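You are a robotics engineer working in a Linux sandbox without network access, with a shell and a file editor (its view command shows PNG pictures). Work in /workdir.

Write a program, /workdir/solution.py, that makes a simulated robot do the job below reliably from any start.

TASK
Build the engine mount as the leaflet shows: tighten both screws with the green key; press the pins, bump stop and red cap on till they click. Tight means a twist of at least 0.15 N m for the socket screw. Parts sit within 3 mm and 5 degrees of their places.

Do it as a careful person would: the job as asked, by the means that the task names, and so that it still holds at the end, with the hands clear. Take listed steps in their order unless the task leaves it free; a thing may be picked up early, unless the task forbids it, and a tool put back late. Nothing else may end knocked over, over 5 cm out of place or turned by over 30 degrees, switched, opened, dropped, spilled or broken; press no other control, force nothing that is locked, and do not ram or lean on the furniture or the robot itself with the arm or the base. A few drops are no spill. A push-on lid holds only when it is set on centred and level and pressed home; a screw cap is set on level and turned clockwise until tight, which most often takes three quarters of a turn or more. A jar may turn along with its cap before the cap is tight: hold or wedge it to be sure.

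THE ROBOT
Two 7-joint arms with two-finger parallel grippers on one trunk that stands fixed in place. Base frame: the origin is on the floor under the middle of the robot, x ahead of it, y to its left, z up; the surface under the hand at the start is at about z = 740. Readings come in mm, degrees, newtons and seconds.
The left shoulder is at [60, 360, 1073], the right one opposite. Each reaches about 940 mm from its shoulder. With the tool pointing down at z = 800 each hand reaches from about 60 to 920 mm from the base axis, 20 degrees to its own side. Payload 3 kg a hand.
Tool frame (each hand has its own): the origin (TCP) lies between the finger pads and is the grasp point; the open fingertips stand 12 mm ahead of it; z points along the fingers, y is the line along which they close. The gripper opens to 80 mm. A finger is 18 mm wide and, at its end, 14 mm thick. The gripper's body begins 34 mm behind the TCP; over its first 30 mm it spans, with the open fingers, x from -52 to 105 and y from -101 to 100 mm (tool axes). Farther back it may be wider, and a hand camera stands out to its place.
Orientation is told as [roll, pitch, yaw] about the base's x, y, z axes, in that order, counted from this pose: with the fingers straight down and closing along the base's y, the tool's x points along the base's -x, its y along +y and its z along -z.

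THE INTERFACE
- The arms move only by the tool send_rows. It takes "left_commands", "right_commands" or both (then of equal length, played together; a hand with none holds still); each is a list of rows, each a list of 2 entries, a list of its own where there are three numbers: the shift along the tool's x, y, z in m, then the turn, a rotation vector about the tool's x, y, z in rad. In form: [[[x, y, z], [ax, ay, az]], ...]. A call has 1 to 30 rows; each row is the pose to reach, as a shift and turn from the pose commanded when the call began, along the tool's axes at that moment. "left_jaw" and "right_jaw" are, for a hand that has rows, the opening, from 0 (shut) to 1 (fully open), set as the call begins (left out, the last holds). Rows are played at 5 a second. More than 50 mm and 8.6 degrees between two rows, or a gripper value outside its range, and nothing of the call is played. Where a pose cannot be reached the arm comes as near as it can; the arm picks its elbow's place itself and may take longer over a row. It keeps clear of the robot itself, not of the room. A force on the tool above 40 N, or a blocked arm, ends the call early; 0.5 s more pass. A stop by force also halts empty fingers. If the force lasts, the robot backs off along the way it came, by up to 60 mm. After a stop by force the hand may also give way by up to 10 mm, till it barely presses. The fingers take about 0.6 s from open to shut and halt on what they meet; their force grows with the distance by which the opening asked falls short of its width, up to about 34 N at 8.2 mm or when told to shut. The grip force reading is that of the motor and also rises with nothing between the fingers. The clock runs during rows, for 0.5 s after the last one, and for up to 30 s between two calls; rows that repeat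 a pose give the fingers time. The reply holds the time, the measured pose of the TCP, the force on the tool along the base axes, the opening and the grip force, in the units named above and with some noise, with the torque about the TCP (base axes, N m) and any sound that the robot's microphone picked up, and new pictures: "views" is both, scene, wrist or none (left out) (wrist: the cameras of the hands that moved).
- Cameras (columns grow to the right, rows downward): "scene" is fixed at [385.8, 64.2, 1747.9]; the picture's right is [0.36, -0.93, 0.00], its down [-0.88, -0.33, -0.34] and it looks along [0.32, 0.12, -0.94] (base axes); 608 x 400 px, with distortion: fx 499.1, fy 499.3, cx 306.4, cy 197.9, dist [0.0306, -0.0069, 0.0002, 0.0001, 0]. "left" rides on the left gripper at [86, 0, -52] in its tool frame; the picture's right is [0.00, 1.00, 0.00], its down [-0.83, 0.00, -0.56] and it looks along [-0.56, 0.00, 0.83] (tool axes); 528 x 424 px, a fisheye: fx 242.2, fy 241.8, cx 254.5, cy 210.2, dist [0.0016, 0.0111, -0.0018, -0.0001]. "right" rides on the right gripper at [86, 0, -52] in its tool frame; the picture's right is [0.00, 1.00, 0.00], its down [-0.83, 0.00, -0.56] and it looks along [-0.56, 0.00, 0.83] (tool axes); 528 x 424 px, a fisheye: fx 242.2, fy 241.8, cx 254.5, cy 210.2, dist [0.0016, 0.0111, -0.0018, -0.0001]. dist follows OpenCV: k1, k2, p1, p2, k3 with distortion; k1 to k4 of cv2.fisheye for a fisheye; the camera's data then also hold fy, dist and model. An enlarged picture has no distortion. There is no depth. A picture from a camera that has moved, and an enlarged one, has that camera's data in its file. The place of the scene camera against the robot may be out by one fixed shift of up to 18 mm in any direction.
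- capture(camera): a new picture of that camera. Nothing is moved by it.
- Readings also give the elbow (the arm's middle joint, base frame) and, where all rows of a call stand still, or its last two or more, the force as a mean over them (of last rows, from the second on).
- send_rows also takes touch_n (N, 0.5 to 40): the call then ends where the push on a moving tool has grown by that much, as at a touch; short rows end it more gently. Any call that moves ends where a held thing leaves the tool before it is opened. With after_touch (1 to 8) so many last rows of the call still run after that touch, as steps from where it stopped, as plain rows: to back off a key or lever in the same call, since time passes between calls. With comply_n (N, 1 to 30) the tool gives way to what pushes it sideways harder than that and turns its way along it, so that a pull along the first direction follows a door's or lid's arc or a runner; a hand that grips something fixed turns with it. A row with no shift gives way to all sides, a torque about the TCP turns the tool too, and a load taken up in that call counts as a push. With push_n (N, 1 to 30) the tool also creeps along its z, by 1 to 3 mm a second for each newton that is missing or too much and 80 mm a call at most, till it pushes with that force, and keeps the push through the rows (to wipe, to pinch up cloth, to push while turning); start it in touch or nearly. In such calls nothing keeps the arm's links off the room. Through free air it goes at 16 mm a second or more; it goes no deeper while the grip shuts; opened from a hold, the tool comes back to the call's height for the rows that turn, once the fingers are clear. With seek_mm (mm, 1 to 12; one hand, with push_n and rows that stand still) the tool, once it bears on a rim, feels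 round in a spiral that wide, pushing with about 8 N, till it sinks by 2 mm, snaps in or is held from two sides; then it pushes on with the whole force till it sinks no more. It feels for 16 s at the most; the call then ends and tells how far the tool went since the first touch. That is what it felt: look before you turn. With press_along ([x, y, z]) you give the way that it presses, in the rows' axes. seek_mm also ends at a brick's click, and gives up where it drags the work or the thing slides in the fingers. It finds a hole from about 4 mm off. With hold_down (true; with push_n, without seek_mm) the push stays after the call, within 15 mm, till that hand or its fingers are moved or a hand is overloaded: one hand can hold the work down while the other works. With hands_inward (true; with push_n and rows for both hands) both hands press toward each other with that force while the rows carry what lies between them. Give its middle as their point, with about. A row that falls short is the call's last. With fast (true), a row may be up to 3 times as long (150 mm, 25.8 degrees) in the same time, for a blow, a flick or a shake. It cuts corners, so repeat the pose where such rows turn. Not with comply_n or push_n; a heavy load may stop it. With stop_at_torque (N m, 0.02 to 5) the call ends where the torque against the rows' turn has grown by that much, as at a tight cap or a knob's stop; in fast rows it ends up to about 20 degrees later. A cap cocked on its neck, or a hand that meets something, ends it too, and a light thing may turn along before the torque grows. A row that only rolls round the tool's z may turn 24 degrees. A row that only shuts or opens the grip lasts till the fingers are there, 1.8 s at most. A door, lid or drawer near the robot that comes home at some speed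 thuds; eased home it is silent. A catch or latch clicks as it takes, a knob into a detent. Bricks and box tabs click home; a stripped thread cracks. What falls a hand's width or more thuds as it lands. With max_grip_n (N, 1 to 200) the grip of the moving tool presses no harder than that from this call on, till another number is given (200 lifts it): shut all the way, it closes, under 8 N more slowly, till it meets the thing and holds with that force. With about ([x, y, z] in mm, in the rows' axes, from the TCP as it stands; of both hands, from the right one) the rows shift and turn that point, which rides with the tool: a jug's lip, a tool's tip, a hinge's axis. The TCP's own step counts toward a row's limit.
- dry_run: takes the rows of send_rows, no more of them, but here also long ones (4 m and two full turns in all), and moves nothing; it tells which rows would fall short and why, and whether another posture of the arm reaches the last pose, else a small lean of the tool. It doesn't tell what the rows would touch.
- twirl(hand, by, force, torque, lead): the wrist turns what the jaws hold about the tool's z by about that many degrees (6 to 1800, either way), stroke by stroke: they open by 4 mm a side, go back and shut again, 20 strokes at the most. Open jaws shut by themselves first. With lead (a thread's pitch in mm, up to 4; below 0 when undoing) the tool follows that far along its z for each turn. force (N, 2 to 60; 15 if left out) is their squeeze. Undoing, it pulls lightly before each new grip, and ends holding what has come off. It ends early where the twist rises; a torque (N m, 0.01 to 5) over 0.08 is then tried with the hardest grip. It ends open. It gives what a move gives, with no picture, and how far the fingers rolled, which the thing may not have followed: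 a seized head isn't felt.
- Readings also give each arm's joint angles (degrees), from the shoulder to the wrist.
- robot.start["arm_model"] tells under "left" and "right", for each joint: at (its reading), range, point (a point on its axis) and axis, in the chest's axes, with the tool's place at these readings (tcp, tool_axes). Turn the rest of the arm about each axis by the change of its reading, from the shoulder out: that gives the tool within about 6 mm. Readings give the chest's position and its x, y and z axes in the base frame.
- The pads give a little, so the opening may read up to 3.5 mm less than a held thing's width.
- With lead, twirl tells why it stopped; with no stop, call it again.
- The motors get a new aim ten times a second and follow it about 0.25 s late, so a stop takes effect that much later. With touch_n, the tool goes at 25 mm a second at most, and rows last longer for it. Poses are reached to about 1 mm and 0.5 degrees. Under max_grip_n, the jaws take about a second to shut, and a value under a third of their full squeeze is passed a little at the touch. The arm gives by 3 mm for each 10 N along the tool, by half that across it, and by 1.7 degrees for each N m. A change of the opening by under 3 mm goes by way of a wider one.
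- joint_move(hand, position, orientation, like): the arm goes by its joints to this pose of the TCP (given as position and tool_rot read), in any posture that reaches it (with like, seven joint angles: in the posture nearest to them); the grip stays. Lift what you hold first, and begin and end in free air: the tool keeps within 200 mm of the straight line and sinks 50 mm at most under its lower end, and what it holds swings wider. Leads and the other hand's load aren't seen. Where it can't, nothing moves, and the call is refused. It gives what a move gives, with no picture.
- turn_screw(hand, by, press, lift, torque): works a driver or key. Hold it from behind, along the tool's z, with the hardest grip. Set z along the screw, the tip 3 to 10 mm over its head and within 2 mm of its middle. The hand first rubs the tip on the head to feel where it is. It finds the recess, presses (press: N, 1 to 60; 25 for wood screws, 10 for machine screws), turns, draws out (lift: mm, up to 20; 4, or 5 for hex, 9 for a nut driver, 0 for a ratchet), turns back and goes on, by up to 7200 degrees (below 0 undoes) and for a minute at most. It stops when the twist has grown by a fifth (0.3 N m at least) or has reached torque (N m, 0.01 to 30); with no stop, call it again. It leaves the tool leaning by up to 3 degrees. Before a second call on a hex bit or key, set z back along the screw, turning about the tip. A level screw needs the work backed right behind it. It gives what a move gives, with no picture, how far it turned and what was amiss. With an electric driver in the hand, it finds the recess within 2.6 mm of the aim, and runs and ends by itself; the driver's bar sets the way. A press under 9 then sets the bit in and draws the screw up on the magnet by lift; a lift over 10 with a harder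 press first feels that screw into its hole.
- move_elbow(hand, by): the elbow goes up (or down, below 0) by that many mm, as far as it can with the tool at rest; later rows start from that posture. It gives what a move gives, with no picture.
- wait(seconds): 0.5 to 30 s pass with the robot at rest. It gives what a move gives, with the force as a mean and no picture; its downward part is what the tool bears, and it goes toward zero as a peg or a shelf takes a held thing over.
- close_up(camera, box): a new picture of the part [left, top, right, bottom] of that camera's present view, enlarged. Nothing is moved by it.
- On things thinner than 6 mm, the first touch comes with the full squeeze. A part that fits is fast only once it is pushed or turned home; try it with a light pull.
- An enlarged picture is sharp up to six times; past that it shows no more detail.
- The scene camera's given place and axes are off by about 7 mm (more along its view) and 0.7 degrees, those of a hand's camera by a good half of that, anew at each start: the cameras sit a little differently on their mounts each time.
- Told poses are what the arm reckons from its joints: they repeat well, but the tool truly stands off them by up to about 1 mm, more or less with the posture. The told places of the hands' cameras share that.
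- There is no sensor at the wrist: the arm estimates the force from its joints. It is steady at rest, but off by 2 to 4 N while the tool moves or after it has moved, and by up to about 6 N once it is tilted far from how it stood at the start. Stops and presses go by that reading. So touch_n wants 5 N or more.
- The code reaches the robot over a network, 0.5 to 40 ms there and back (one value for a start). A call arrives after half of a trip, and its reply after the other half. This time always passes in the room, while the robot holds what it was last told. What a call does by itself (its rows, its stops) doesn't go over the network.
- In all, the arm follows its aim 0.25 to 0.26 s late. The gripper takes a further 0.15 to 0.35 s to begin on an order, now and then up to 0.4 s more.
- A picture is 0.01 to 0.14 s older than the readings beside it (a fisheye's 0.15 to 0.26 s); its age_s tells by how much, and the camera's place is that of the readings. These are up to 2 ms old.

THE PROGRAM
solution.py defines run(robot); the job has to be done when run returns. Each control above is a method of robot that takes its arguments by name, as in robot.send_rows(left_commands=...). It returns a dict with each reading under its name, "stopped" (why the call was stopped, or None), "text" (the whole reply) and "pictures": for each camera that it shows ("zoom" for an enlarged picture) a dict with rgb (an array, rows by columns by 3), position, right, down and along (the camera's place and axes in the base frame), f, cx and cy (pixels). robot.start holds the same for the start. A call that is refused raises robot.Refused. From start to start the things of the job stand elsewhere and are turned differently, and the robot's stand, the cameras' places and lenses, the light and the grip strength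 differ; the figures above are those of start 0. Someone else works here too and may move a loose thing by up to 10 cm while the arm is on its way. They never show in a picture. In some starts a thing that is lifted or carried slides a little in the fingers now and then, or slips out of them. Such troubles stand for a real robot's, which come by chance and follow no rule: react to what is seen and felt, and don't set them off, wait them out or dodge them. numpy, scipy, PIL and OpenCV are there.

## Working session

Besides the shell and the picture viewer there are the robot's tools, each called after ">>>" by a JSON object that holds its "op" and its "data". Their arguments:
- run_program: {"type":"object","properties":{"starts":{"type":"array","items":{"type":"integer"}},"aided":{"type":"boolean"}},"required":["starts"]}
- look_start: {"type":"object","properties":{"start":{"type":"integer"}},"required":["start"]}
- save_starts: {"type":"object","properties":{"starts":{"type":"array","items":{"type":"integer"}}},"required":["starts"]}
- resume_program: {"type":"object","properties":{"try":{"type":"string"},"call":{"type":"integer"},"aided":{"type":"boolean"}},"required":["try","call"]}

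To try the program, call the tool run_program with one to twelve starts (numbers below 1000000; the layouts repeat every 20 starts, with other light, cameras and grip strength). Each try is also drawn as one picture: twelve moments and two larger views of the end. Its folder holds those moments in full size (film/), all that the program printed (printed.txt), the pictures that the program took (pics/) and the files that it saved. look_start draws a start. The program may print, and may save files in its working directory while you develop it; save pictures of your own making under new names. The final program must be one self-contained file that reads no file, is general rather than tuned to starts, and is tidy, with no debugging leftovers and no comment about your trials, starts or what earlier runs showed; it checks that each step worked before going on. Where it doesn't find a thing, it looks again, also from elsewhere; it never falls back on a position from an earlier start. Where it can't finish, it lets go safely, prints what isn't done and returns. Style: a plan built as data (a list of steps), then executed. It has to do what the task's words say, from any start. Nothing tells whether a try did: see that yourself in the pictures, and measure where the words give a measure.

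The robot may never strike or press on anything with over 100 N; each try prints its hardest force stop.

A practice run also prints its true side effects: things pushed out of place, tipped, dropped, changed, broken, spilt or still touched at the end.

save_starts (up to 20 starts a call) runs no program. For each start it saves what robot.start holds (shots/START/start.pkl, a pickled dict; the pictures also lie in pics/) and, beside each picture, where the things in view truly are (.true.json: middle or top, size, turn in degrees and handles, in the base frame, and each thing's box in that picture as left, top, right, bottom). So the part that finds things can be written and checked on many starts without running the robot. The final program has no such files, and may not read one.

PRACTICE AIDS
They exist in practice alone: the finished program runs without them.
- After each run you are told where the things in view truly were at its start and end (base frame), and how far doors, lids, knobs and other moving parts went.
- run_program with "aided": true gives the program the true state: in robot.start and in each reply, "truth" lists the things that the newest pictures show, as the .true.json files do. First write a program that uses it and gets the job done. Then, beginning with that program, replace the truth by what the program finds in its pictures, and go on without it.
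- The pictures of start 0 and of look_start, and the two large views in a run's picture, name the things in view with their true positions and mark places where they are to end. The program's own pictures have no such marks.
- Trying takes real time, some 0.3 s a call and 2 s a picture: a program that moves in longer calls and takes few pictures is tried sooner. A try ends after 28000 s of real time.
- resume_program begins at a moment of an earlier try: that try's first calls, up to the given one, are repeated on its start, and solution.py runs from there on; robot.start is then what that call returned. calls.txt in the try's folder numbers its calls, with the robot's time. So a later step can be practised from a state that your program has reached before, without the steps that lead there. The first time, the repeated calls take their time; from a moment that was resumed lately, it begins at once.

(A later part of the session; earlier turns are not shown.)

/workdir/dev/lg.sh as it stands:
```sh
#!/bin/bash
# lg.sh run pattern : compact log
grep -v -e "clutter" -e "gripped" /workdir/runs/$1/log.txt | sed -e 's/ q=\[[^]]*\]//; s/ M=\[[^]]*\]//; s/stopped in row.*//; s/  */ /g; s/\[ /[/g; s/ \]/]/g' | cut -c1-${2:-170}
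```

>>> {"op": "run_program", "data": {"starts": [40,44,30,31,32,33,35,36,43,45,54,59], "aided": true}}

```text
start 40: the program ran to its end; ended at 1818 s after 1039 calls; force stops 0; side effects: none; picture: runs/033_start40/film.png
truly, at the start (base frame, mm): rubber ring middle [714.0, 411.0, 745.0], turned 179.0 degrees; rubber ring middle [802.0, 332.0, 745.0], turned -106.0 degrees; rubber ring middle [705.0, 180.0, 745.0], turned 38.0 degrees; rubber ring middle [598.0, 114.0, 745.0], turned 134.0 degrees; mount bush middle [737.0, -18.0, 756.0], turned 106.0 degrees; mount bush middle [735.0, 246.0, 756.0], turned 118.0 degrees; cast mount arm middle [645.0, -10.0, 756.0], turned 98.0 degrees; ribbed top plate middle [628.0, -232.0, 748.0], turned 42.0 degrees; socket screw middle [714.0, -141.0, 754.0], turned -90.0 degrees; socket screw middle [714.0, -185.0, 754.0], turned -90.0 degrees; locating pin middle [714.0, -229.0, 761.0], turned -90.0 degrees; locating pin middle [762.0, -185.0, 761.0], turned -90.0 degrees; orange bump stop middle [762.0, -141.0, 761.0], turned -90.0 degrees; red thread cap middle [803.0, -155.0, 750.0], turned 82.0 degrees; green t-handle key middle [858.0, -180.0, 792.0], turned -90.0 degrees; mount foot middle [818.0, 40.0, 782.0], turned -90.0 degrees
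truly, at the end (base frame, mm): rubber ring middle [818.0, -5.0, 807.0], turned 79.0 degrees; rubber ring middle [819.0, 86.0, 807.0], turned -147.0 degrees; rubber ring middle [819.0, 86.0, 765.0], turned -22.0 degrees; rubber ring middle [818.0, -5.0, 765.0], turned 32.0 degrees; mount bush middle [819.0, 85.0, 786.0], turned 115.0 degrees; mount bush middle [818.0, -5.0, 786.0], turned 37.0 degrees; cast mount arm middle [794.0, 41.0, 786.0], turned -90.0 degrees; ribbed top plate middle [818.0, 40.0, 821.0], turned 90.0 degrees; socket screw middle [818.0, 85.0, 815.0], turned 125.0 degrees; socket screw middle [818.0, -5.0, 815.0], turned 68.0 degrees; locating pin middle [766.0, -7.0, 787.0], turned 102.0 degrees; locating pin middle [766.0, 89.0, 788.0], turned -8.0 degrees; orange bump stop middle [766.0, 57.0, 788.0], turned -90.0 degrees; red thread cap middle [765.0, 23.0, 793.0], turned 171.0 degrees; green plug middle [770.0, 483.0, 763.0], turned 90.0 degrees; green plug middle [770.0, 537.0, 763.0], turned 90.0 degrees
fit the cast arm: the cast arm can't be set there as it lies in the fingers

start 44: the program ran to its end; ended at 1735 s after 948 calls; force stops 0; side effects: none; picture: runs/033_start44/film.png
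truly, at the start (base frame, mm): rubber ring middle [599.0, 98.0, 745.0], turned -104.0 degrees; rubber ring middle [740.0, 37.0, 745.0], turned -41.0 degrees; rubber ring middle [714.0, 116.0, 745.0], turned 124.0 degrees; rubber ring middle [862.0, -19.0, 745.0], turned -73.0 degrees; mount bush middle [863.0, 43.0, 756.0], turned -100.0 degrees; mount bush middle [646.0, 170.0, 756.0], turned -119.0 degrees; cast mount arm middle [620.0, -95.0, 756.0], turned 97.0 degrees; ribbed top plate middle [624.0, -410.0, 748.0], turned -83.0 degrees; socket screw middle [714.0, -341.0, 754.0], turned -90.0 degrees; socket screw middle [714.0, -385.0, 754.0], turned -90.0 degrees; locating pin middle [714.0, -429.0, 761.0], turned -90.0 degrees; locating pin middle [762.0, -385.0, 761.0], turned -90.0 degrees; orange bump stop middle [762.0, -341.0, 761.0], turned -90.0 degrees; red thread cap middle [736.0, -26.0, 750.0], turned -39.0 degrees; green plug middle [770.0, 283.0, 763.0], turned 90.0 degrees; green plug middle [770.0, 337.0, 763.0], turned 90.0 degrees
truly, at the end (base frame, mm): rubber ring middle [818.0, -205.0, 807.0], turned 65.0 degrees; rubber ring middle [819.0, -115.0, 765.0], turned -38.0 degrees; rubber ring middle [818.0, -205.0, 765.0], turned 83.0 degrees; rubber ring middle [818.0, -115.0, 807.0], turned 35.0 degrees; mount bush middle [818.0, -205.0, 786.0], turned 93.0 degrees; mount bush middle [819.0, -115.0, 786.0], turned -151.0 degrees; cast mount arm middle [794.0, -159.0, 786.0], turned -91.0 degrees; ribbed top plate middle [819.0, -160.0, 821.0], turned -90.0 degrees; socket screw middle [818.0, -115.0, 815.0], turned 0.0 degrees; socket screw middle [818.0, -205.0, 815.0], turned -16.0 degrees; locating pin middle [764.0, -206.0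, 788.0], turned 69.0 degrees; locating pin middle [766.0, -111.0, 787.0], turned 17.0 degrees; orange bump stop middle [765.0, -142.0, 788.0], turned 61.0 degrees; red thread cap middle [765.0, -176.0, 793.0], turned -39.0 degrees; red plug middle [770.0, 447.0, 763.0], turned 90.0 degrees; red plug middle [770.0, 393.0, 763.0], turned 90.0 degrees
fit the lower ring 1: the hand was stopped on its way up
fit the bush 2: the hand was stopped on its way
fit the plate: the hand was stopped on its way

start 30: the program ran to its end; ended at 1696 s after 913 calls; force stops 0; side effects: none; picture: runs/033_start30/film.png
truly, at the start (base frame, mm): rubber ring middle [739.0, -123.0, 745.0], turned 178.0 degrees; rubber ring middle [785.0, 243.0, 745.0], turned -42.0 degrees; rubber ring middle [607.0, 196.0, 745.0], turned 37.0 degrees; rubber ring middle [688.0, 201.0, 745.0], turned -73.0 degrees; mount bush middle [849.0, 164.0, 756.0], turned -145.0 degrees; mount bush middle [710.0, 86.0, 756.0], turned 28.0 degrees; cast mount arm middle [609.0, -63.0, 756.0], turned 25.0 degrees; ribbed top plate middle [632.0, -442.0, 748.0], turned -16.0 degrees; socket screw middle [714.0, -291.0, 754.0], turned -90.0 degrees; socket screw middle [714.0, -335.0, 754.0], turned -90.0 degrees; locating pin middle [714.0, -379.0, 761.0], turned -90.0 degrees; locating pin middle [762.0, -335.0, 761.0], turned -90.0 degrees; orange bump stop middle [762.0, -291.0, 761.0], turned -90.0 degrees; red thread cap middle [810.0, 77.0, 750.0], turned -179.0 degrees
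truly, at the end (base frame, mm): rubber ring middle [819.0, -65.0, 765.0], turned 7.0 degrees; rubber ring middle [819.0, -65.0, 807.0], turned 52.0 degrees; rubber ring middle [818.0, -155.0, 807.0], turned -3.0 degrees; rubber ring middle [818.0, -155.0, 765.0], turned -174.0 degrees; mount bush middle [818.0, -155.0, 786.0], turned 35.0 degrees; mount bush middle [818.0, -65.0, 786.0], turned 37.0 degrees; cast mount arm middle [794.0, -109.0, 786.0], turned -91.0 degrees; ribbed top plate middle [818.0, -109.0, 821.0], turned 90.0 degrees; socket screw middle [818.0, -65.0, 815.0], turned -24.0 degrees; socket screw middle [818.0, -155.0, 815.0], turned -41.0 degrees; locating pin middle [765.0, -157.0, 787.0], turned 31.0 degrees; locating pin middle [766.0, -61.0, 787.0], turned 19.0 degrees; orange bump stop middle [765.0, -93.0, 788.0], turned 70.0 degrees; red thread cap middle [676.0, -77.0, 748.0], turned 120.0 degrees; red plug middle [770.0, 443.0, 763.0], turned 90.0 degrees; red plug middle [770.0, 497.0, 763.0], turned 90.0 degrees
fit the upper ring 1: the hand was stopped on its way
press on the cap: the hand was stopped on its way
press on the cap: the cap is no longer where it was
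press on the cap: the cap is no longer where it was
press on the cap: the cap is no longer where it was
press on the cap: the cap is no longer where it was
FAILED 18 press on the cap

start 31: the program ran to its end; ended at 1681 s after 979 calls; force stops 0; side effects: none; picture: runs/033_start31/film.png
truly, at the start (base frame, mm): rubber ring middle [852.0, 265.0, 745.0], turned 157.0 degrees; rubber ring middle [671.0, 250.0, 745.0], turned -41.0 degrees; rubber ring middle [757.0, 204.0, 745.0], turned 179.0 degrees; rubber ring middle [602.0, 332.0, 745.0], turned -8.0 degrees; mount bush middle [594.0, 124.0, 756.0], turned 88.0 degrees; mount bush middle [607.0, 252.0, 756.0], turned -55.0 degrees; cast mount arm middle [658.0, 14.0, 756.0], turned 68.0 degrees; ribbed top plate middle [643.0, -210.0, 748.0], turned -78.0 degrees; socket screw middle [714.0, -191.0, 754.0], turned -90.0 degrees; socket screw middle [714.0, -235.0, 754.0], turned -90.0 degrees; locating pin middle [714.0, -279.0, 761.0], turned -90.0 degrees; locating pin middle [762.0, -235.0, 761.0], turned -90.0 degrees; orange bump stop middle [762.0, -191.0, 761.0], turned -90.0 degrees; red thread cap middle [855.0, 166.0, 750.0], turned 26.0 degrees; green plug middle [770.0, 433.0, 763.0], turned 90.0 degrees; green plug middle [770.0, 487.0, 763.0], turned 90.0 degrees
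truly, at the end (base frame, mm): rubber ring middle [818.0, -55.0, 765.0], turned 103.0 degrees; rubber ring middle [819.0, 35.0, 807.0], turned -121.0 degrees; rubber ring middle [818.0, 34.0, 765.0], turned 129.0 degrees; rubber ring middle [818.0, -55.0, 807.0], turned -98.0 degrees; mount bush middle [818.0, 34.0, 786.0], turned 18.0 degrees; mount bush middle [817.0, -55.0, 786.0], turned -95.0 degrees; cast mount arm middle [794.0, -10.0, 786.0], turned -91.0 degrees; ribbed top plate middle [818.0, -11.0, 821.0], turned 90.0 degrees; socket screw middle [818.0, 35.0, 815.0], turned 164.0 degrees; socket screw middle [818.0, -55.0, 815.0], turned -63.0 degrees; locating pin middle [766.0, 38.0, 787.0], turned 171.0 degrees; locating pin middle [748.0, -243.0, 763.0], turned -63.0 degrees; orange bump stop middle [762.0, -191.0, 761.0], turned -90.0 degrees; red thread cap middle [855.0, 166.0, 750.0], turned 26.0 degrees; green plug middle [770.0, 433.0, 763.0], turned 90.0 degrees; green plug middle [770.0, 487.0, 763.0], turned 90.0 degrees
press on the pin 1: the hand was stopped on its way
press on the pin 2: no pin is in sight
press on the pin 2: no pin is in sight
press on the pin 2: no pin is in sight
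press on the pin 2: no pin is in sight
press on the pin 2: no pin is in sight
FAILED 16 press on the pin 2

start 32: the program ran to its end; ended at 1772 s after 992 calls; force stops 0; side effects: none; picture: runs/033_start32/film.png
truly, at the start (base frame, mm): rubber ring middle [579.0, 140.0, 745.0], turned -18.0 degrees; rubber ring middle [659.0, 84.0, 745.0], turned -107.0 degrees; rubber ring middle [723.0, 242.0, 745.0], turned 177.0 degrees; rubber ring middle [758.0, 332.0, 745.0], turned -36.0 degrees; mount bush middle [799.0, 224.0, 756.0], turned 0.0 degrees; mount bush middle [723.0, 109.0, 756.0], turned -164.0 degrees; cast mount arm middle [671.0, -33.0, 756.0], turned 2.0 degrees; ribbed top plate middle [601.0, -250.0, 748.0], turned 84.0 degrees; socket screw middle [714.0, -191.0, 754.0], turned -90.0 degrees; socket screw middle [714.0, -235.0, 754.0], turned -90.0 degrees; locating pin middle [714.0, -279.0, 761.0], turned -90.0 degrees; locating pin middle [762.0, -235.0, 761.0], turned -90.0 degrees; orange bump stop middle [762.0, -191.0, 761.0], turned -90.0 degrees; red thread cap middle [914.0, 204.0, 750.0], turned -65.0 degrees; green t-handle key middle [858.0, -230.0, 792.0], turned -90.0 degrees; green plug middle [770.0, 433.0, 763.0], turned 90.0 degrees
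truly, at the end (base frame, mm): rubber ring middle [818.0, -54.0, 765.0], turned -136.0 degrees; rubber ring middle [818.0, 36.0, 765.0], turned -158.0 degrees; rubber ring middle [818.0, 36.0, 807.0], turned 107.0 degrees; rubber ring middle [818.0, -54.0, 807.0], turned -116.0 degrees; mount bush middle [818.0, -54.0, 786.0], turned -81.0 degrees; mount bush middle [818.0, 36.0, 786.0], turned 150.0 degrees; cast mount arm middle [794.0, -9.0, 786.0], turned -90.0 degrees; ribbed top plate middle [818.0, -8.0, 821.0], turned -91.0 degrees; socket screw middle [818.0, 36.0, 815.0], turned 168.0 degrees; socket screw middle [818.0, -54.0, 815.0], turned 64.0 degrees; locating pin middle [765.0, -57.0, 787.0], turned 101.0 degrees; locating pin middle [765.0, 39.0, 787.0], turned -58.0 degrees; orange bump stop middle [765.0, 7.0, 789.0], turned 101.0 degrees; red thread cap middle [765.0, -27.0, 793.0], turned -135.0 degrees; green plug middle [770.0, 433.0, 763.0], turned 90.0 degrees; green plug middle [770.0, 487.0, 763.0], turned 90.0 degrees
fit the lower ring 2: the ring is no longer where it was

start 33: the program ran to its end; ended at 516 s after 268 calls; force stops 0; side effects: none; picture: runs/033_start33/film.png
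truly, at the start (base frame, mm): rubber ring middle [597.0, 101.0, 745.0], turned -140.0 degrees; rubber ring middle [651.0, 264.0, 745.0], turned -10.0 degrees; rubber ring middle [892.0, 94.0, 745.0], turned -12.0 degrees; rubber ring middle [770.0, 80.0, 745.0], turned 170.0 degrees; mount bush middle [707.0, 188.0, 756.0], turned -105.0 degrees; mount bush middle [812.0, 245.0, 756.0], turned -117.0 degrees; cast mount arm middle [638.0, -87.0, 756.0], turned -139.0 degrees; ribbed top plate middle [612.0, -384.0, 748.0], turned -60.0 degrees; socket screw middle [714.0, -291.0, 754.0], turned -90.0 degrees; socket screw middle [714.0, -335.0, 754.0], turned -90.0 degrees; locating pin middle [714.0, -379.0, 761.0], turned -90.0 degrees; locating pin middle [762.0, -335.0, 761.0], turned -90.0 degrees; orange bump stop middle [762.0, -291.0, 761.0], turned -90.0 degrees; red thread cap middle [722.0, 54.0, 750.0], turned -90.0 degrees; green plug middle [770.0, 333.0, 763.0], turned 90.0 degrees; green plug middle [770.0, 387.0, 763.0], turned 90.0 degrees
truly, at the end (base frame, mm): rubber ring middle [818.0, -154.0, 765.0], turned 51.0 degrees; rubber ring middle [651.0, 264.0, 745.0], turned -10.0 degrees; rubber ring middle [892.0, 94.0, 745.0], turned -12.0 degrees; rubber ring middle [818.0, -64.0, 765.0], turned 120.0 degrees; mount bush middle [818.0, -64.0, 786.0], turned -161.0 degrees; mount bush middle [757.0, 218.0, 754.0], turned -45.0 degrees; cast mount arm middle [638.0, -87.0, 756.0], turned -139.0 degrees; ribbed top plate middle [612.0, -384.0, 748.0], turned -60.0 degrees; socket screw middle [714.0, -291.0, 754.0], turned -90.0 degrees; socket screw middle [714.0, -335.0, 754.0], turned -90.0 degrees; locating pin middle [714.0, -379.0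, 761.0], turned -90.0 degrees; locating pin middle [762.0, -335.0, 761.0], turned -90.0 degrees; orange bump stop middle [762.0, -291.0, 761.0], turned -90.0 degrees; red thread cap middle [722.0, 54.0, 750.0], turned -90.0 degrees; red plug middle [770.0, 443.0, 763.0], turned 90.0 degrees; red plug middle [770.0, 497.0, 763.0], turned 90.0 degrees
fit the bush 2: the hand was stopped on its way
fit the bush 2: no bush is in sight
fit the bush 2: no bush is in sight
fit the bush 2: no bush is in sight
fit the bush 2: no bush is in sight
FAILED 4 fit the bush 2

start 35: the program ran to its end; ended at 1634 s after 942 calls; force stops 0; side effects: none; picture: runs/033_start35/film.png
truly, at the start (base frame, mm): rubber ring middle [598.0, 244.0, 745.0], turned 45.0 degrees; rubber ring middle [728.0, 184.0, 745.0], turned -94.0 degrees; rubber ring middle [706.0, 305.0, 745.0], turned 122.0 degrees; rubber ring middle [659.0, 120.0, 745.0], turned 56.0 degrees; mount bush middle [837.0, 223.0, 756.0], turned 101.0 degrees; mount bush middle [834.0, 151.0, 756.0], turned -70.0 degrees; cast mount arm middle [669.0, -20.0, 756.0], turned -127.0 degrees; ribbed top plate middle [822.0, -365.0, 748.0], turned 19.0 degrees; socket screw middle [714.0, -191.0, 754.0], turned -90.0 degrees; socket screw middle [714.0, -235.0, 754.0], turned -90.0 degrees; locating pin middle [714.0, -279.0, 761.0], turned -90.0 degrees; locating pin middle [762.0, -235.0, 761.0], turned -90.0 degrees; orange bump stop middle [762.0, -191.0, 761.0], turned -90.0 degrees; red thread cap middle [589.0, -171.0, 750.0], turned 168.0 degrees; green plug middle [770.0, 433.0, 763.0], turned 90.0 degrees; green t-handle key middle [858.0, -230.0, 792.0], turned -90.0 degrees
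truly, at the end (base frame, mm): rubber ring middle [818.0, -55.0, 807.0], turned 15.0 degrees; rubber ring middle [819.0, 35.0, 765.0], turned -145.0 degrees; rubber ring middle [819.0, 35.0, 807.0], turned 41.0 degrees; rubber ring middle [818.0, -55.0, 765.0], turned -66.0 degrees; mount bush middle [818.0, -55.0, 786.0], turned 30.0 degrees; mount bush middle [819.0, 35.0, 786.0], turned -99.0 degrees; cast mount arm middle [794.0, -9.0, 786.0], turned -91.0 degrees; ribbed top plate middle [818.0, -10.0, 821.0], turned 90.0 degrees; socket screw middle [818.0, 35.0, 815.0], turned 156.0 degrees; socket screw middle [818.0, -55.0, 815.0], turned 56.0 degrees; locating pin middle [764.0, -57.0, 787.0], turned 109.0 degrees; locating pin middle [766.0, 39.0, 787.0], turned -59.0 degrees; orange bump stop middle [766.0, 7.0, 789.0], turned 109.0 degrees; red thread cap middle [765.0, -27.0, 793.0], turned -3.0 degrees; green plug middle [770.0, 487.0, 763.0], turned 90.0 degrees; green plug middle [770.0, 433.0, 763.0], turned 90.0 degrees

start 36: the program ran to its end; ended at 1423 s after 796 calls; force stops 0; side effects: none; picture: runs/033_start36/film.png
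truly, at the start (base frame, mm): rubber ring middle [723.0, 207.0, 745.0], turned 143.0 degrees; rubber ring middle [915.0, 171.0, 745.0], turned -43.0 degrees; rubber ring middle [754.0, 56.0, 745.0], turned -119.0 degrees; rubber ring middle [622.0, 85.0, 745.0], turned 145.0 degrees; mount bush middle [742.0, -94.0, 756.0], turned -21.0 degrees; mount bush middle [692.0, 133.0, 756.0], turned -29.0 degrees; cast mount arm middle [630.0, -116.0, 756.0], turned -10.0 degrees; ribbed top plate middle [619.0, -371.0, 748.0], turned -153.0 degrees; socket screw middle [714.0, -291.0, 754.0], turned -90.0 degrees; socket screw middle [714.0, -335.0, 754.0], turned -90.0 degrees; locating pin middle [714.0, -379.0, 761.0], turned -90.0 degrees; locating pin middle [762.0, -335.0, 761.0], turned -90.0 degrees; orange bump stop middle [762.0, -291.0, 761.0], turned -90.0 degrees; red thread cap middle [634.0, 15.0, 750.0], turned -167.0 degrees; green t-handle key middle [858.0, -330.0, 792.0], turned -90.0 degrees; green plug middle [770.0, 333.0, 763.0], turned 90.0 degrees
truly, at the end (base frame, mm): rubber ring middle [818.0, -154.0, 807.0], turned 162.0 degrees; rubber ring middle [819.0, -65.0, 807.0], turned -34.0 degrees; rubber ring middle [819.0, -64.0, 765.0], turned -119.0 degrees; rubber ring middle [818.0, -154.0, 765.0], turned -26.0 degrees; mount bush middle [818.0, -64.0, 786.0], turned -12.0 degrees; mount bush middle [818.0, -154.0, 786.0], turned -81.0 degrees; cast mount arm middle [793.0, -109.0, 786.0], turned -91.0 degrees; ribbed top plate middle [817.0, -109.0, 821.0], turned 90.0 degrees; socket screw middle [818.0, -65.0, 815.0], turned 21.0 degrees; socket screw middle [818.0, -155.0, 815.0], turned -7.0 degrees; locating pin middle [764.0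, -156.0, 787.0], turned 61.0 degrees; locating pin middle [766.0, -60.0, 787.0], turned 19.0 degrees; orange bump stop middle [765.0, -92.0, 788.0], turned 60.0 degrees; red thread cap middle [765.0, -126.0, 793.0], turned 22.0 degrees; red plug middle [770.0, 443.0, 763.0], turned 90.0 degrees; red plug middle [770.0, 497.0, 763.0], turned 90.0 degrees

start 43: the program ran to its end; ended at 1450 s after 775 calls; force stops 0; side effects: none; picture: runs/033_start43/film.png
truly, at the start (base frame, mm): rubber ring middle [754.0, 167.0, 745.0], turned -11.0 degrees; rubber ring middle [873.0, 104.0, 745.0], turned -54.0 degrees; rubber ring middle [738.0, 249.0, 745.0], turned 77.0 degrees; rubber ring middle [788.0, 99.0, 745.0], turned -168.0 degrees; mount bush middle [874.0, 255.0, 756.0], turned -154.0 degrees; mount bush middle [713.0, 327.0, 756.0], turned 177.0 degrees; cast mount arm middle [671.0, -63.0, 756.0], turned 151.0 degrees; ribbed top plate middle [630.0, -256.0, 748.0], turned 92.0 degrees; socket screw middle [714.0, -241.0, 754.0], turned -90.0 degrees; socket screw middle [714.0, -285.0, 754.0], turned -90.0 degrees; locating pin middle [714.0, -329.0, 761.0], turned -90.0 degrees; locating pin middle [762.0, -285.0, 761.0], turned -90.0 degrees; orange bump stop middle [762.0, -241.0, 761.0], turned -90.0 degrees; red thread cap middle [651.0, 144.0, 750.0], turned 40.0 degrees; green plug middle [770.0, 383.0, 763.0], turned 90.0 degrees; green plug middle [770.0, 437.0, 763.0], turned 90.0 degrees
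truly, at the end (base frame, mm): rubber ring middle [818.0, -105.0, 765.0], turned 38.0 degrees; rubber ring middle [819.0, -15.0, 807.0], turned -34.0 degrees; rubber ring middle [818.0, -105.0, 807.0], turned -14.0 degrees; rubber ring middle [818.0, -15.0, 765.0], turned 111.0 degrees; mount bush middle [819.0, -15.0, 786.0], turned 165.0 degrees; mount bush middle [818.0, -105.0, 786.0], turned -114.0 degrees; cast mount arm middle [794.0, -60.0, 786.0], turned -90.0 degrees; ribbed top plate middle [819.0, -61.0, 821.0], turned -90.0 degrees; socket screw middle [818.0, -15.0, 815.0], turned 42.0 degrees; socket screw middle [818.0, -105.0, 815.0], turned 26.0 degrees; locating pin middle [765.0, -107.0, 787.0], turned 89.0 degrees; locating pin middle [766.0, -12.0, 787.0], turned -79.0 degrees; orange bump stop middle [766.0, -43.0, 788.0], turned 90.0 degrees; red thread cap middle [765.0, -77.0, 793.0], turned 10.0 degrees; green plug middle [770.0, 437.0, 763.0], turned 90.0 degrees; red plug middle [770.0, 493.0, 763.0], turned 90.0 degrees

start 45: the program ran to its end; ended at 1490 s after 810 calls; force stops 0; side effects: none; picture: runs/033_start45/film.png
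truly, at the start (base frame, mm): rubber ring middle [720.0, 195.0, 745.0], turned 171.0 degrees; rubber ring middle [645.0, 180.0, 745.0], turned 96.0 degrees; rubber ring middle [731.0, 82.0, 745.0], turned 154.0 degrees; rubber ring middle [810.0, 145.0, 745.0], turned 119.0 degrees; mount bush middle [809.0, 72.0, 756.0], turned 157.0 degrees; mount bush middle [665.0, 123.0, 756.0], turned 174.0 degrees; cast mount arm middle [666.0, -85.0, 756.0], turned 57.0 degrees; ribbed top plate middle [616.0, -266.0, 748.0], turned 129.0 degrees; socket screw middle [714.0, -291.0, 754.0], turned -90.0 degrees; socket screw middle [714.0, -335.0, 754.0], turned -90.0 degrees; locating pin middle [714.0, -379.0, 761.0], turned -90.0 degrees; locating pin middle [762.0, -335.0, 761.0], turned -90.0 degrees; orange bump stop middle [762.0, -291.0, 761.0], turned -90.0 degrees; red thread cap middle [900.0, -328.0, 750.0], turned -91.0 degrees; green t-handle key middle [858.0, -330.0, 792.0], turned -90.0 degrees; green plug middle [770.0, 333.0, 763.0], turned 90.0 degrees
truly, at the end (base frame, mm): rubber ring middle [818.0, -155.0, 765.0], turned -130.0 degrees; rubber ring middle [818.0, -155.0, 807.0], turned 45.0 degrees; rubber ring middle [819.0, -65.0, 765.0], turned 143.0 degrees; rubber ring middle [819.0, -65.0, 807.0], turned 47.0 degrees; mount bush middle [819.0, -65.0, 786.0], turned 107.0 degrees; mount bush middle [818.0, -155.0, 786.0], turned 2.0 degrees; cast mount arm middle [794.0, -109.0, 786.0], turned -91.0 degrees; ribbed top plate middle [818.0, -110.0, 821.0], turned -91.0 degrees; socket screw middle [818.0, -65.0, 815.0], turned -59.0 degrees; socket screw middle [818.0, -155.0, 815.0], turned -87.0 degrees; locating pin middle [764.0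, -156.0, 787.0], turned -10.0 degrees; locating pin middle [766.0, -60.0, 787.0], turned 16.0 degrees; orange bump stop middle [765.0, -92.0, 788.0], turned 30.0 degrees; red thread cap middle [765.0, -126.0, 793.0], turned -151.0 degrees; red plug middle [770.0, 443.0, 763.0], turned 90.0 degrees; red plug middle [770.0, 497.0, 763.0], turned 90.0 degrees

start 54: the program ran to its end; ended at 2173 s after 1250 calls; force stops 0; side effects: none; picture: runs/033_start54/film.png
truly, at the start (base frame, mm): rubber ring middle [735.0, 195.0, 745.0], turned -62.0 degrees; rubber ring middle [913.0, 201.0, 745.0], turned 57.0 degrees; rubber ring middle [733.0, 123.0, 745.0], turned 6.0 degrees; rubber ring middle [825.0, 153.0, 745.0], turned 177.0 degrees; mount bush middle [732.0, 5.0, 756.0], turned 83.0 degrees; mount bush middle [672.0, 55.0, 756.0], turned 10.0 degrees; cast mount arm middle [706.0, -97.0, 756.0], turned 162.0 degrees; ribbed top plate middle [721.0, -453.0, 748.0], turned -145.0 degrees; socket screw middle [764.0, -241.0, 754.0], turned -90.0 degrees; socket screw middle [764.0, -285.0, 754.0], turned -90.0 degrees; locating pin middle [764.0, -329.0, 761.0], turned -90.0 degrees; locating pin middle [812.0, -285.0, 761.0], turned -90.0 degrees; orange bump stop middle [812.0, -241.0, 761.0], turned -90.0 degrees; red thread cap middle [718.0, -224.0, 750.0], turned 162.0 degrees; green plug middle [820.0, 383.0, 763.0], turned 90.0 degrees
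truly, at the end (base frame, mm): rubber ring middle [868.0, -104.0, 765.0], turned -44.0 degrees; rubber ring middle [868.0, -105.0, 807.0], turned 7.0 degrees; rubber ring middle [869.0, -15.0, 765.0], turned -77.0 degrees; rubber ring middle [869.0, -15.0, 807.0], turned 117.0 degrees; mount bush middle [869.0, -15.0, 786.0], turned -6.0 degrees; mount bush middle [868.0, -105.0, 786.0], turned -92.0 degrees; cast mount arm middle [844.0, -59.0, 786.0], turned -90.0 degrees; ribbed top plate middle [868.0, -60.0, 821.0], turned 90.0 degrees; socket screw middle [868.0, -15.0, 815.0], turned -78.0 degrees; socket screw middle [868.0, -105.0, 815.0], turned -108.0 degrees; locating pin middle [816.0, -107.0, 787.0], turned 89.0 degrees; locating pin middle [816.0, -11.0, 787.0], turned -28.0 degrees; orange bump stop middle [816.0, -43.0, 788.0], turned -90.0 degrees; red thread cap middle [816.0, -77.0, 793.0], turned 92.0 degrees
fit the plate: the plate can't be set there as it lies in the fingers
fit the plate: the plate can't be set there as it lies in the fingers

start 59: the program ran to its end; ended at 1680 s after 994 calls; force stops 0; side effects: none; picture: runs/033_start59/film.png
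truly, at the start (base frame, mm): rubber ring middle [833.0, 260.0, 745.0], turned -168.0 degrees; rubber ring middle [610.0, 201.0, 745.0], turned 8.0 degrees; rubber ring middle [695.0, 354.0, 745.0], turned -144.0 degrees; rubber ring middle [740.0, 285.0, 745.0], turned -87.0 degrees; mount bush middle [876.0, 432.0, 756.0], turned 177.0 degrees; mount bush middle [704.0, 214.0, 756.0], turned 51.0 degrees; cast mount arm middle [673.0, 70.0, 756.0], turned -3.0 degrees; ribbed top plate middle [590.0, -225.0, 748.0], turned 95.0 degrees; socket screw middle [714.0, -141.0, 754.0], turned -90.0 degrees; socket screw middle [714.0, -185.0, 754.0], turned -90.0 degrees; locating pin middle [714.0, -229.0, 761.0], turned -90.0 degrees; locating pin middle [762.0, -185.0, 761.0], turned -90.0 degrees; orange bump stop middle [762.0, -141.0, 761.0], turned -90.0 degrees; red thread cap middle [671.0, -65.0, 750.0], turned -27.0 degrees; green t-handle key middle [858.0, -180.0, 792.0], turned -90.0 degrees; green plug middle [770.0, 483.0, 763.0], turned 90.0 degrees
truly, at the end (base frame, mm): rubber ring middle [819.0, 85.0, 765.0], turned 152.0 degrees; rubber ring middle [818.0, -5.0, 765.0], turned 47.0 degrees; rubber ring middle [818.0, -5.0, 807.0], turned 115.0 degrees; rubber ring middle [819.0, 85.0, 807.0], turned -138.0 degrees; mount bush middle [818.0, -5.0, 786.0], turned 127.0 degrees; mount bush middle [819.0, 85.0, 786.0], turned 21.0 degrees; cast mount arm middle [794.0, 41.0, 786.0], turned -91.0 degrees; ribbed top plate middle [819.0, 40.0, 821.0], turned 90.0 degrees; socket screw middle [818.0, 85.0, 815.0], turned 124.0 degrees; socket screw middle [818.0, -5.0, 815.0], turned 65.0 degrees; locating pin middle [765.0, -7.0, 787.0], turned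 102.0 degrees; locating pin middle [766.0, 89.0, 787.0], turned -8.0 degrees; orange bump stop middle [766.0, 57.0, 788.0], turned 11.0 degrees; red thread cap middle [765.0, 23.0, 793.0], turned 44.0 degrees; green plug middle [770.0, 483.0, 763.0], turned 90.0 degrees; green plug middle [770.0, 537.0, 763.0], turned 90.0 degrees
```

```bash
cd /workdir; for s in 40 44 30 31 32 33 54; do echo "== $s"; dev/lg.sh 033_start$s 230 | grep -n -B3 -A1 "TROUBLE" | head -30; done
```

```text
== 40
58-[186] pick cast arm <l c98 t35 w20 tip15.5 turn270 1.00> [620.58 -12.73 740.] [-0.73 0.52 -0.] 0.70 0.00 #24
59-[191] reference [-0.2 -0.07 -0.] 0.90 #25 TRUE [-0.9 -0.75 0.37] tilt 0 vs 0
60-[197] in hand [0.04 0.26 -0.] [0.15 0.11 -0.03] 0.85 0.85 0.85 #26 TRUE [-0.81 -0.23 0.31] tilt 0 vs 1
61:[197] TROUBLE the cast arm can't be set there as it lies in the fingers
62-[203] in hand [0.13 -0.22 -0.] [0.01 -0.08 0.02] 0.89 0.88 0.88 #27 TRUE [0.12 -0.38 0.03] tilt 0 vs 1
== 44
21-[84] reference [-0.44 0.19 0.] 0.59 #4 TRUE [0.89 -0.31 0.9] tilt 0 vs 0
22-[85] SOUND heard thud
23-[85] STOP 
24:[85] TROUBLE the hand was stopped on its way up
25-[106] found cast arm 1 0.80[595.14 -96.58]
--
70-[218] reference [-0.01 -0.13 -0.] 0.89 #26 TRUE [-0.92 0.13 0.] tilt 0 vs 0
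71-[219] SOUND heard thud
72-[220] STOP 
73:[220] TROUBLE the hand was stopped on its way
74-[241] found cast arm 1 0.79[595.21 -96.47]
--
136-[393] pick plate <r c98 t20 w14 tip7 turn90 1.00> [624.14 -409.32 740.] [0.16 -0.74 -0.] 0.30 0.00 #55
137-[398] reference [-0.29 0.09 -0.] 0.54 #56 TRUE [-0.8 -0.23 0.6] tilt 0 vs 0
138-[400] STOP 
139:[400] TROUBLE the hand was stopped on its way
140-[421] found plate 1 0.81[625.24 -408.06]
== 30
77-[236] reference [0.01 0.26 0.] 0.75 #33 TRUE [0.36 0.84 -0.1] tilt 0 vs 0
78-[238] SOUND heard thud
79-[238] STOP 
80:[238] TROUBLE the hand was stopped on its way
81-[258] found plate 1 0.85[630.81 -441.55]
--
281-[796] reference [0.18 0.13 -0.] 0.70 #113 TRUE [-0.17 0.61 0.5] tilt 0 vs 0
282-[799] SOUND heard thud
283-[799] STOP 
284:[799] TROUBLE the hand was stopped on its way
285-[820] found cap 5 0.36[677.36 -74.41] 0.26[769.04 440.76]
286-[820] choose cap 1.24 <r c300 t20 w15 tip6 turn0 1.00> <r c300 t20 w15 tip6 turn0 0.87>
287-[823] sight [764.83 -127.36 799.] [0.68 0.41 -0.] 0.66 #115
288-[827] pick cap <r c300 t20 w15 tip6 turn0 1.00> [680.56 -79.51 740.] [3.21 -5.1 -0.] 0.21 0.00 #116
289:[827] TROUBLE the cap is no longer where it was
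290-[848] found cap 5 0.40[677.35 -74.81] 0.25[783.15 499.82]
291-[848] choose cap 1.24 <r c300 t20 w15 tip6 turn0 1.00> <r c300 t20 w15 tip6 turn0 0.87>
292-[851] sight [764.54 -126.7 799.] [0.39 1.07 -0.] 0.61 #118
293-[855] pick cap <r c300 t20 w15 tip6 turn0 1.00> [680.44 -79.34 740.] [3.09 -4.52 -0.] 0.23 0.00 #119
294:[855] TROUBLE the cap is no longer where it was
295-[876] found cap 4 0.41[677.52 -74.54] 0.28[768.72 441.22]
296-[876] choose cap 1.24 <r c300 t20 w15 tip6 turn0 1.00> <r c300 t20 w15 tip6 turn0 0.87>
297-[879] sight [764.75 -127.09 799.] [0.6 0.68 -0.] 0.62 #121
298-[883] pick cap <r c300 t20 w15 tip6 turn0 1.00> [680.45 -79.21 740.] [2.93 -4.66 -0.] 0.22 0.00 #122
299:[883] TROUBLE the cap is no longer where it was
300-[904] found cap 6 0.34[677.31 -74.88] 0.27[768.32 499.03]
301-[904] choose cap 1.24 <r c300 t20 w15 tip6 turn0 1.00> <r c300 t20 w15 tip6 turn0 0.87>
302-[907] sight [764.85 -127.29 799.] [0.7 0.48 -0.] 0.62 #124
303-[911] pick cap <r c300 t20 w15 tip6 turn0 1.00> [680.5 -79.36 740.] [3.2 -4.48 -0.] 0.22 0.00 #125
304:[911] TROUBLE the cap is no longer where it was
== 31
286-[808] pick pin <r c310 t20 w13 tip3 turn0 0.99> [761.59 -235.7 756.] [-0.03 -0.13 0.] 0.41 0.00 #119
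287-[813] reference [-0.05 0.02 0.] 0.41 #120 TRUE [-0.21 0.65 0.5] tilt 0 vs 0
288-[816] STOP 
289:[816] TROUBLE the hand was stopped on its way
290-[837] found cap 1 0.89[853.65 164.67]
--
300-[866] lowered False [0.22 0.83 8.9] | p=[765.3 37.9 799.] F=[-3.3 -1.8 14.3] w=12.0 heard: snap
301-[868] let go | p=[765. 38.3 799.1] F=[1. 0.4 0.3] w=26.9 
302-[869] == STEP 16 press on the pin 2 t 1514.80 cpu 88 02:57:25
303:[869] TROUBLE no pin is in sight
304-[890] found cap 1 0.89[853.58 164.6]
305-[896] tray bump stop 0.90[761.85 -191.71] 0.11[761.56 -279.59] 0.08[711.72 -279.6]
306-[896] tray pin 0.11[757.78 -235.22] 0.11[712.19 -234.55] 0.09[715.31 -276.39]
307:[896] TROUBLE no pin is in sight
308-[917] found cap 1 0.89[853.35 164.71]
309-[923] tray bump stop 0.89[761.83 -191.41] 0.08[761.58 -279.63] 0.07[711.77 -191.55]
310-[923] tray pin 0.15[713.52 -233.44] 0.14[758.03 -234.6] 0.12[715.37 -195.01]
311:[923] TROUBLE no pin is in sight
312-[944] found cap 1 0.89[853.59 164.74]
313-[950] tray bump stop 0.90[761.89 -191.44] 0.09[761.6 -279.57] 0.06[711.67 -279.55]
314-[950] tray pin 0.12[715.44 -195.07] 0.10[757.84 -235.01] 0.10[712.15 -234.42]
315:[950] TROUBLE no pin is in sight
316-[971] found cap 1 0.88[853.53 164.67]
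317-[977] tray bump stop 0.77[761.78 -191.66] 0.09[711.68 -279.67] 0.08[761.57 -279.56]
318-[977] tray pin 0.15[757.81 -234.79] 0.09[715.53 -195.06] 0.09[712.08 -234.27]
319:[977] TROUBLE no pin is in sight
320-[977] FAILED
== 32
27-[97] choose ring 1.38 1.07 1.07 <r c120 t20 w40 tip2 turn0 0.98> <r c360 t20 w40 tip2 turn0 0.98>
28-[102] sight [818.57 -54.37 812.] [0.13 0.15 0.] 0.99 #7
29-[107] pick ring <r c120 t20 w40 tip2 turn0 0.98> [583.54 140.43 740.] [4.24 -0.07 0.] 0.01 0.00 #8
30:[107] TROUBLE the ring is no longer where it was
31-[128] found cast arm 1 0.82[670.38 -7.68]
== 33
49-[153] pick bush <l c40 t20 w28 tip14 turn0 1.00> [811.66 244.81 740.] [0.86 0.36 -0.] 0.63 0.00 #17
50-[158] reference [0.08 -0.01 -0.] 0.88 #18 TRUE [-0.38 0.36 0.1] tilt 0 vs 0
51-[160] STOP 
52:[160] TROUBLE the hand was stopped on its way
53-[179] found cast arm 2 0.76[652.79 -103.98] 0.18[650.06 378.93]
--
58-[185] tray bump stop 0.62[761.97 -288.98] 0.11[762.38 -376.22] 0.09[713.15 -376.32]
59-[185] tray screw 0.47[714.16 -289.03] 0.45[714.12 -332.86] 0.15[763.36 -332.93]
60-[185] tray pin 0.53[762.06 -332.82] 0.33[714.36 -376.75] 0.06[761.67 -377.65]
61:[185] TROUBLE no bush is in sight
62-[206] found cast arm 2 0.74[652.6 -103.83] 0.18[650.19 379.33]
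--
67-[212] tray bump stop 0.95[761.57 -289.15] 0.12[761.92 -376.33] 0.08[712.61 -376.4]
68-[212] tray screw 0.68[713.75 -333.03] 0.68[713.74 -289.21] 0.14[762.97 -333.16]
69-[212] tray pin 0.58[761.69 -332.94] 0.48[713.91 -376.93] 0.00[759.5 -377.76]
70:[212] TROUBLE no bush is in sight
71-[233] found cast arm 1 0.81[652.85 -104.25]
--
76-[239] tray bump stop 0.95[761.63 -289.17] 0.11[762.01 -376.35] 0.08[712.44 -376.36]
77-[239] tray screw 0.75[713.83 -289.21] 0.68[713.84 -332.99] 0.16[763.11 -332.98]
78-[239] tray pin 0.62[761.78 -333.] 0.48[714.06 -376.9] 0.05[761.89 -377.12]
79:[239] TROUBLE no bush is in sight
80-[260] found cast arm 2 0.77[652.7 -104.23] 0.19[650.01 379.09]
--
85-[266] tray bump stop 0.87[761.59 -289.25] 0.09[761.86 -376.27] 0.08[712.57 -376.42]
86-[266] tray screw 0.66[713.78 -289.33] 0.57[713.85 -333.09] 0.13[762.79 -333.25]
87-[266] tray pin 0.56[761.56 -332.87] 0.46[713.9 -376.83] 0.00[759.22 -375.99]
88:[266] TROUBLE no bush is in sight
89-[266] FAILED
== 54
96-[291] pick plate <r c125 t30 w40 tip7 turn180 1.00> [721.28 -453.57 740.] [1.23 -1.06 -0.] 0.42 0.00 #43
97-[296] reference [0.74 0.28 -0.] 0.57 #44 TRUE [0.7 0.27 0.4] tilt 0 vs 0
98-[302] in hand [-1.55 -0.1 -0.] [-0.12 -5.25 0.11] 0.73 0.57 0.80 #45 TRUE [1.39 -0.1 0.3] tilt 0 vs 3
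99:[302] TROUBLE the plate can't be set there as it lies in the fingers
100-[308] in hand [0.05 0. -0.] [0.08 0.67 -0.23] 0.60 0.65 0.63 #46 TRUE [0.78 0.61 -0.13] tilt 0 vs 8
--
114-[354] pick plate <r c126 t30 w40 tip7 turn180 1.00> [720.35 -450.67 740.] [0.74 -1.18 -0.] 0.44 0.00 #50
115-[359] reference [0.87 0.28 -0.] 0.58 #51 TRUE [-0.16 0.23 0.4] tilt 0 vs 0
116-[365] in hand [-1.5 -0.15 0.] [-0.15 -4.96 -0.02] 0.72 0.58 0.79 #52 TRUE [1.53 -0.86 -0.1] tilt 0 vs 2
117:[365] TROUBLE the plate can't be set there as it lies in the fingers
118-[371] in hand [0.03 0.26 -0.] [0.11 0.81 -0.3] 0.60 0.66 0.61 #53 TRUE [0.9 0.9 -0.43] tilt 0 vs 7
```

```bash
cd /workdir; for s in 40 44 30 31 32 33 35 36 43 45 54 59; do f=runs/033_start$s/log.txt; echo "$s: SLID $(grep -c SLID $f) MISS $(grep -c MISS $f) STUCK $(grep -c STUCK $f) felt $(grep -c felt $f) strokes $(grep -c '] stroke' $f) OFFAIM $(grep -c 'OFF AIM' $f) carry $(grep -c '] carry' $f) STOP $(grep -c '] STOP' $f) tight: $(grep '] tight' $f | awk '{print $3}' | tr '\n' ' ') cpu $(grep '== STEP' $f | tail -1 | awk '{print $(NF-1)}')"; done; cat runs/033_start35/printed.txt | tail; ls runs/033_start35 | head -30
```

```text
40: SLID 0 MISS 1 STUCK 0 felt 0 strokes 61 OFFAIM 2 carry 0 STOP 0 tight: 0.73 0.53  cpu 100
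44: SLID 3 MISS 2 STUCK 0 felt 4 strokes 32 OFFAIM 0 carry 2 STOP 3 tight: 0.01 0.11  cpu 139
30: SLID 0 MISS 0 STUCK 0 felt 2 strokes 32 OFFAIM 0 carry 1 STOP 2 tight: 0.54 0.92  cpu 88
31: SLID 0 MISS 0 STUCK 0 felt 0 strokes 48 OFFAIM 1 carry 0 STOP 1 tight: 0.46 0.92  cpu 88
32: SLID 0 MISS 3 STUCK 0 felt 2 strokes 49 OFFAIM 0 carry 0 STOP 0 tight: 0.77 0.53  cpu 102
33: SLID 0 MISS 0 STUCK 0 felt 1 strokes 0 OFFAIM 0 carry 1 STOP 1 tight:  cpu 49
35: SLID 0 MISS 1 STUCK 0 felt 0 strokes 48 OFFAIM 2 carry 0 STOP 0 tight: 0.47 0.90  cpu 88
36: SLID 0 MISS 1 STUCK 0 felt 1 strokes 32 OFFAIM 0 carry 0 STOP 0 tight: 0.48 0.40  cpu 80
43: SLID 0 MISS 0 STUCK 0 felt 3 strokes 32 OFFAIM 0 carry 1 STOP 0 tight: 0.67 0.58  cpu 79
45: SLID 2 MISS 1 STUCK 0 felt 1 strokes 32 OFFAIM 0 carry 2 STOP 0 tight: 0.55 0.82  cpu 79
54: SLID 0 MISS 6 STUCK 0 felt 3 strokes 63 OFFAIM 3 carry 1 STOP 0 tight: 0.06 -0.04  cpu 103
59: SLID 0 MISS 1 STUCK 0 felt 1 strokes 60 OFFAIM 1 carry 0 STOP 0 tight: 0.79 0.79  cpu 86
calls.txt
film
film.png
log.txt
looks.pkl
pics
printed.txt
solution.py
state1.pkl
state10.pkl
state11.pkl
state12.pkl
state13.pkl
state14.pkl
state15.pkl
state16.pkl
state17.pkl
state18.pkl
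state19.pkl
state2.pkl
state20.pkl
state3.pkl
state4.pkl
state5.pkl
state6.pkl
state7.pkl
state8.pkl
state9.pkl
v001_map.png
```

```bash
cd /workdir; cat dev/e21.py; for s in 41 46 48 50; do echo == $s; grep drop runs/032_start$s/log.txt | cut -c1-200 | sed 's/  */ /g'; done
```

```text
def run(robot):
    job=Job(Counted(robot)); job.set_out(); save(job,'state1.pkl')
    rng=np.random.default_rng(int(abs(job.fixture.pose.position).sum()*100)); done=[]; out=[]
    for kind in (SCREW,PIN,STOP,SCREW,PIN,CAP,BUSH,RING,BUSH,PLATE,KEY,ARM):
        try:
            seat=[s for s in SEATS if s.kind is (SCREW if kind is KEY else kind)][int(rng.integers(2))*(kind in (SCREW,PIN,BUSH,RING))]
            goal=job.fixture.pose.at(seat.place)
            opts=[(t,s) for t in job.loose(kind) for s in ways_to_take(job.bench,t).values()]
            if not opts: note('no way',kind.name); continue
            thing,st=max(opts,key=lambda o:o[1].worth-.01*abs(o[1].lean-20)-o[1].grip.drawback); hand=job.hands[st.side]; p0=thing.pose.position.copy()
            job.pick(thing,st); h=travel_height(kind,hand.hold,hand.lean); hand.move(at_height(hand.aim,h),step=25)
            share=rng.uniform(0,.9); way=(goal.position-p0)*[1,1,0]; hand.move(hand.aim+share*way,rest=0)
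            hand.move(hand.aim+unit(way)*50,step=15,opening=st.grip.width+8,rest=6); hand.load=None; job.bench.things.remove(thing)
            hand.move(at_height(hand.aim,980)); hand.look(hand.aim+CUBE*[400,400,0]-240*UP)
            at=p0+(share+30/np.linalg.norm(way))*way
            T=[t for t in TRUTH[0] or [] if TRUE_NAME[kind.name] in t['name'] and 'centre' in t]
            note('drop',kind.name,at[:2],*[f"{np.array(t['centre'])} tilt {t.get('tilt')} d={np.linalg.norm((t['centre']-at)[:2]):.0f};" for t in sorted(T,key=lambda t:np.linalg.norm((t['centre']-at)[:2]))[:2]])
        except (Trouble,robot.Refused) as e:
            note('TROUBLE',kind.name,e)
            for hand in job.hands.values(): hand.grip(80); hand.load=None
    pics=job.corrected(job.overview()); n=NPIC[0]
    for p in pics: note('overview',show=(p,stud_shape,Pose(np.array([700,0,740.]))))
    save(job,'state2.pkl'); pickle.dump([(p.data,p.position,p.axes,[(flat(b[0]),b[1],b[2]) for b in p.blocks],p.table_tint) for p in pics],open('overview.pkl','wb'))
    reply=robot.capture(camera='scene'); T=things(reply); pickle.dump(T,open('truth.pkl','wb'))
    job.park(job.hands['right']); reply=robot.capture(camera='scene'); T=things(reply); pickle.dump(T,open('truth.pkl','wb'))
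    for t in T:
        if 'centre' in t and (t.get('tilt') or 0)>20 and t['centre'][2]>700 and abs(t['centre'][1]-job.fixture.pose.position[1])<400 and any(v in t['name'] for v in TRUE_NAME.values()):
            c=np.array(t['centre']); hand=job.hands['left' if c[1]>0 else 'right']
            try:
                for heading,reach in ((180,45),(270 if c[1]<0 else 90,45)):
                    p=job.look_down_on(hand,c,heading,10,reach); note('close',t['name'],c,t['tilt'],show=(p,stud_shape,Pose(c)))
            except (Trouble,robot.Refused) as e: note('TROUBLE',e)
== 41
[88] drop screw [ 732.54 -336.93] [ 714. -341. 754.] tilt 0 d=19; [ 726. -357. 766.] tilt 0 d=21;
[104] drop pin [ 746.74 -287.07] [ 743. -304. 758.] tilt 0 d=17; [ 762. -385. 761.] tilt 0 d=99;
[120] drop bump stop [ 763.72 -231.63] [ 681. -244. 753.] tilt 90 d=84;
[145] drop pin [ 763.94 -269.45] [ 775. -285. 747.] tilt 90 d=19; [ 743. -304. 758.] tilt 0 d=40;
[168] drop bush [ 779.23 -106.42] [745. -72. 756.] tilt 0 d=49; [ 906. -114. 756.] tilt 0 d=127;
[183] drop ring [808.16 -84.1 ] [789. 5. 745.] tilt 180 d=91; [762. 39. 745.] tilt 0 d=131;
[201] drop bush [ 857.93 -114.73] [745. -72. 756.] tilt 0 d=121; [ 981. -113. 756.] tilt 180 d=123;
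[218] drop plate [ 800.18 -175.91] [ 717. -188. 748.] tilt 0 d=84;
[232] drop key [ 850.31 -333.54] [ 847. -144. 763.] tilt 107 d=190;
[247] drop cast arm [ 740.25 -142.65] [ 679. -129. 765.] tilt 10 d=63;
== 46
[88] drop screw [ 746.19 -151. ] [ 714. -191. 754.] tilt 0 d=51; [ 718. -227. 761.] tilt 73 d=81;
[104] drop pin [ 763.52 -138.09] [ 734. -102. 747.] tilt 90 d=47; [ 714. -279. 761.] tilt 0 d=149;
[120] drop bump stop [764.51 2.33] [732. -8. 754.] tilt 117 d=34;
[136] drop screw [811.83 -62.05] [780. -99. 762.] tilt 0 d=49; [ 718. -227. 761.] tilt 73 d=190;
[152] drop pin [758.17 -85.83] [ 732. -100. 746.] tilt 90 d=30; [ 750. -126. 747.] tilt 90 d=41;
[175] drop bush [758.18 -42.41] [750. 145. 756.] tilt 0 d=188; [162. -27. 60.] tilt 90 d=596;
[190] drop ring [664.65 317.68] [660. 328. 745.] tilt 0 d=11; [805. 314. 745.] tilt 0 d=140;
[205] drop bush [777.53 62.89] [674. 296. 756.] tilt 180 d=255; [162. -27. 60.] tilt 90 d=622;
[220] drop plate [ 666.37 -172.8 ] [ 655. -184. 758.] tilt 9 d=16;
[235] drop key [ 849.8 -178.89] [ 887. -144. 756.] tilt 90 d=51;
[251] drop cast arm [789.66 11.2 ] [733. 37. 771.] tilt 13 d=62;
== 48
[88] drop screw [ 764.28 -205.95] [ 714. -208. 750.] tilt 180 d=50; [ 714. -291. 754.] tilt 0 d=99;
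[104] drop pin [ 731.73 -273.41] [ 729. -288. 770.] tilt 0 d=15; [ 762. -335. 761.] tilt 0 d=69;
[120] drop bump stop [ 765.09 -123.83] [ 718. -137. 755.] tilt 180 d=49;
[145] drop pin [ 763.67 -245.93] [ 786. -259. 747.] tilt 90 d=26; [ 729. -288. 770.] tilt 0 d=55;
[161] drop cap [ 674.99 -196.92] [ 667. -203. 750.] tilt 0 d=10;
[176] drop bush [747.34 112.54] [744. 127. 756.] tilt 0 d=15; [731. -58. 756.] tilt 0 d=171;
[191] drop ring [771.8 -31.39] [787. -29. 765.] tilt 4 d=15; [754. 47. 745.] tilt 0 d=80;
[206] drop bush [776.5 -61.21] [703. -52. 756.] tilt 180 d=74; [744. 127. 756.] tilt 0 d=191;
[223] drop plate [ 766.61 -416.66] [ 768. -422. 753.] tilt 13 d=6;
[237] drop key [820.95 -81.56] [ 740. -115. 749.] tilt 90 d=88;
[252] drop cast arm [ 688.07 -120.52] [ 653. -123. 766.] tilt 13 d=35;
== 50
[88] drop screw [ 736.06 -278.16] [ 731. -287. 766.] tilt 0 d=10; [ 714. -291. 754.] tilt 0 d=26;
[104] drop pin [ 726.26 -304.85] [ 735. -335. 763.] tilt 90 d=31; [ 762. -335. 761.] tilt 0 d=47;
[136] drop pin [ 763.57 -209.45] [ 709. -186. 747.] tilt 90 d=59; [ 743. -365. 763.] tilt 90 d=157;
[152] drop cap [776.04 -77.68] [778. -69. 762.] tilt 0 d=9;
[167] drop bush [759.97 -25.64] [737. -17. 754.] tilt 90 d=25; [849. 164. 756.] tilt 0 d=209;
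[182] drop ring [701. 39.97] [694. 49. 745.] tilt 0 d=11; [688. 201. 745.] tilt 0 d=162;
[197] drop bush [832.81 46.66] [834. 57. 756.] tilt 0 d=10; [737. -17. 754.] tilt 90 d=115;
[213] drop plate [ 790.86 -158.22] [ 775. -176. 767.] tilt 16 d=24;
[227] drop key [ 834.72 -176.2 ] [678. -78. 756.] tilt 92 d=185;
[243] drop cast arm [647.1 -55.37] [647. -74. 756.] tilt 0 d=19;
```

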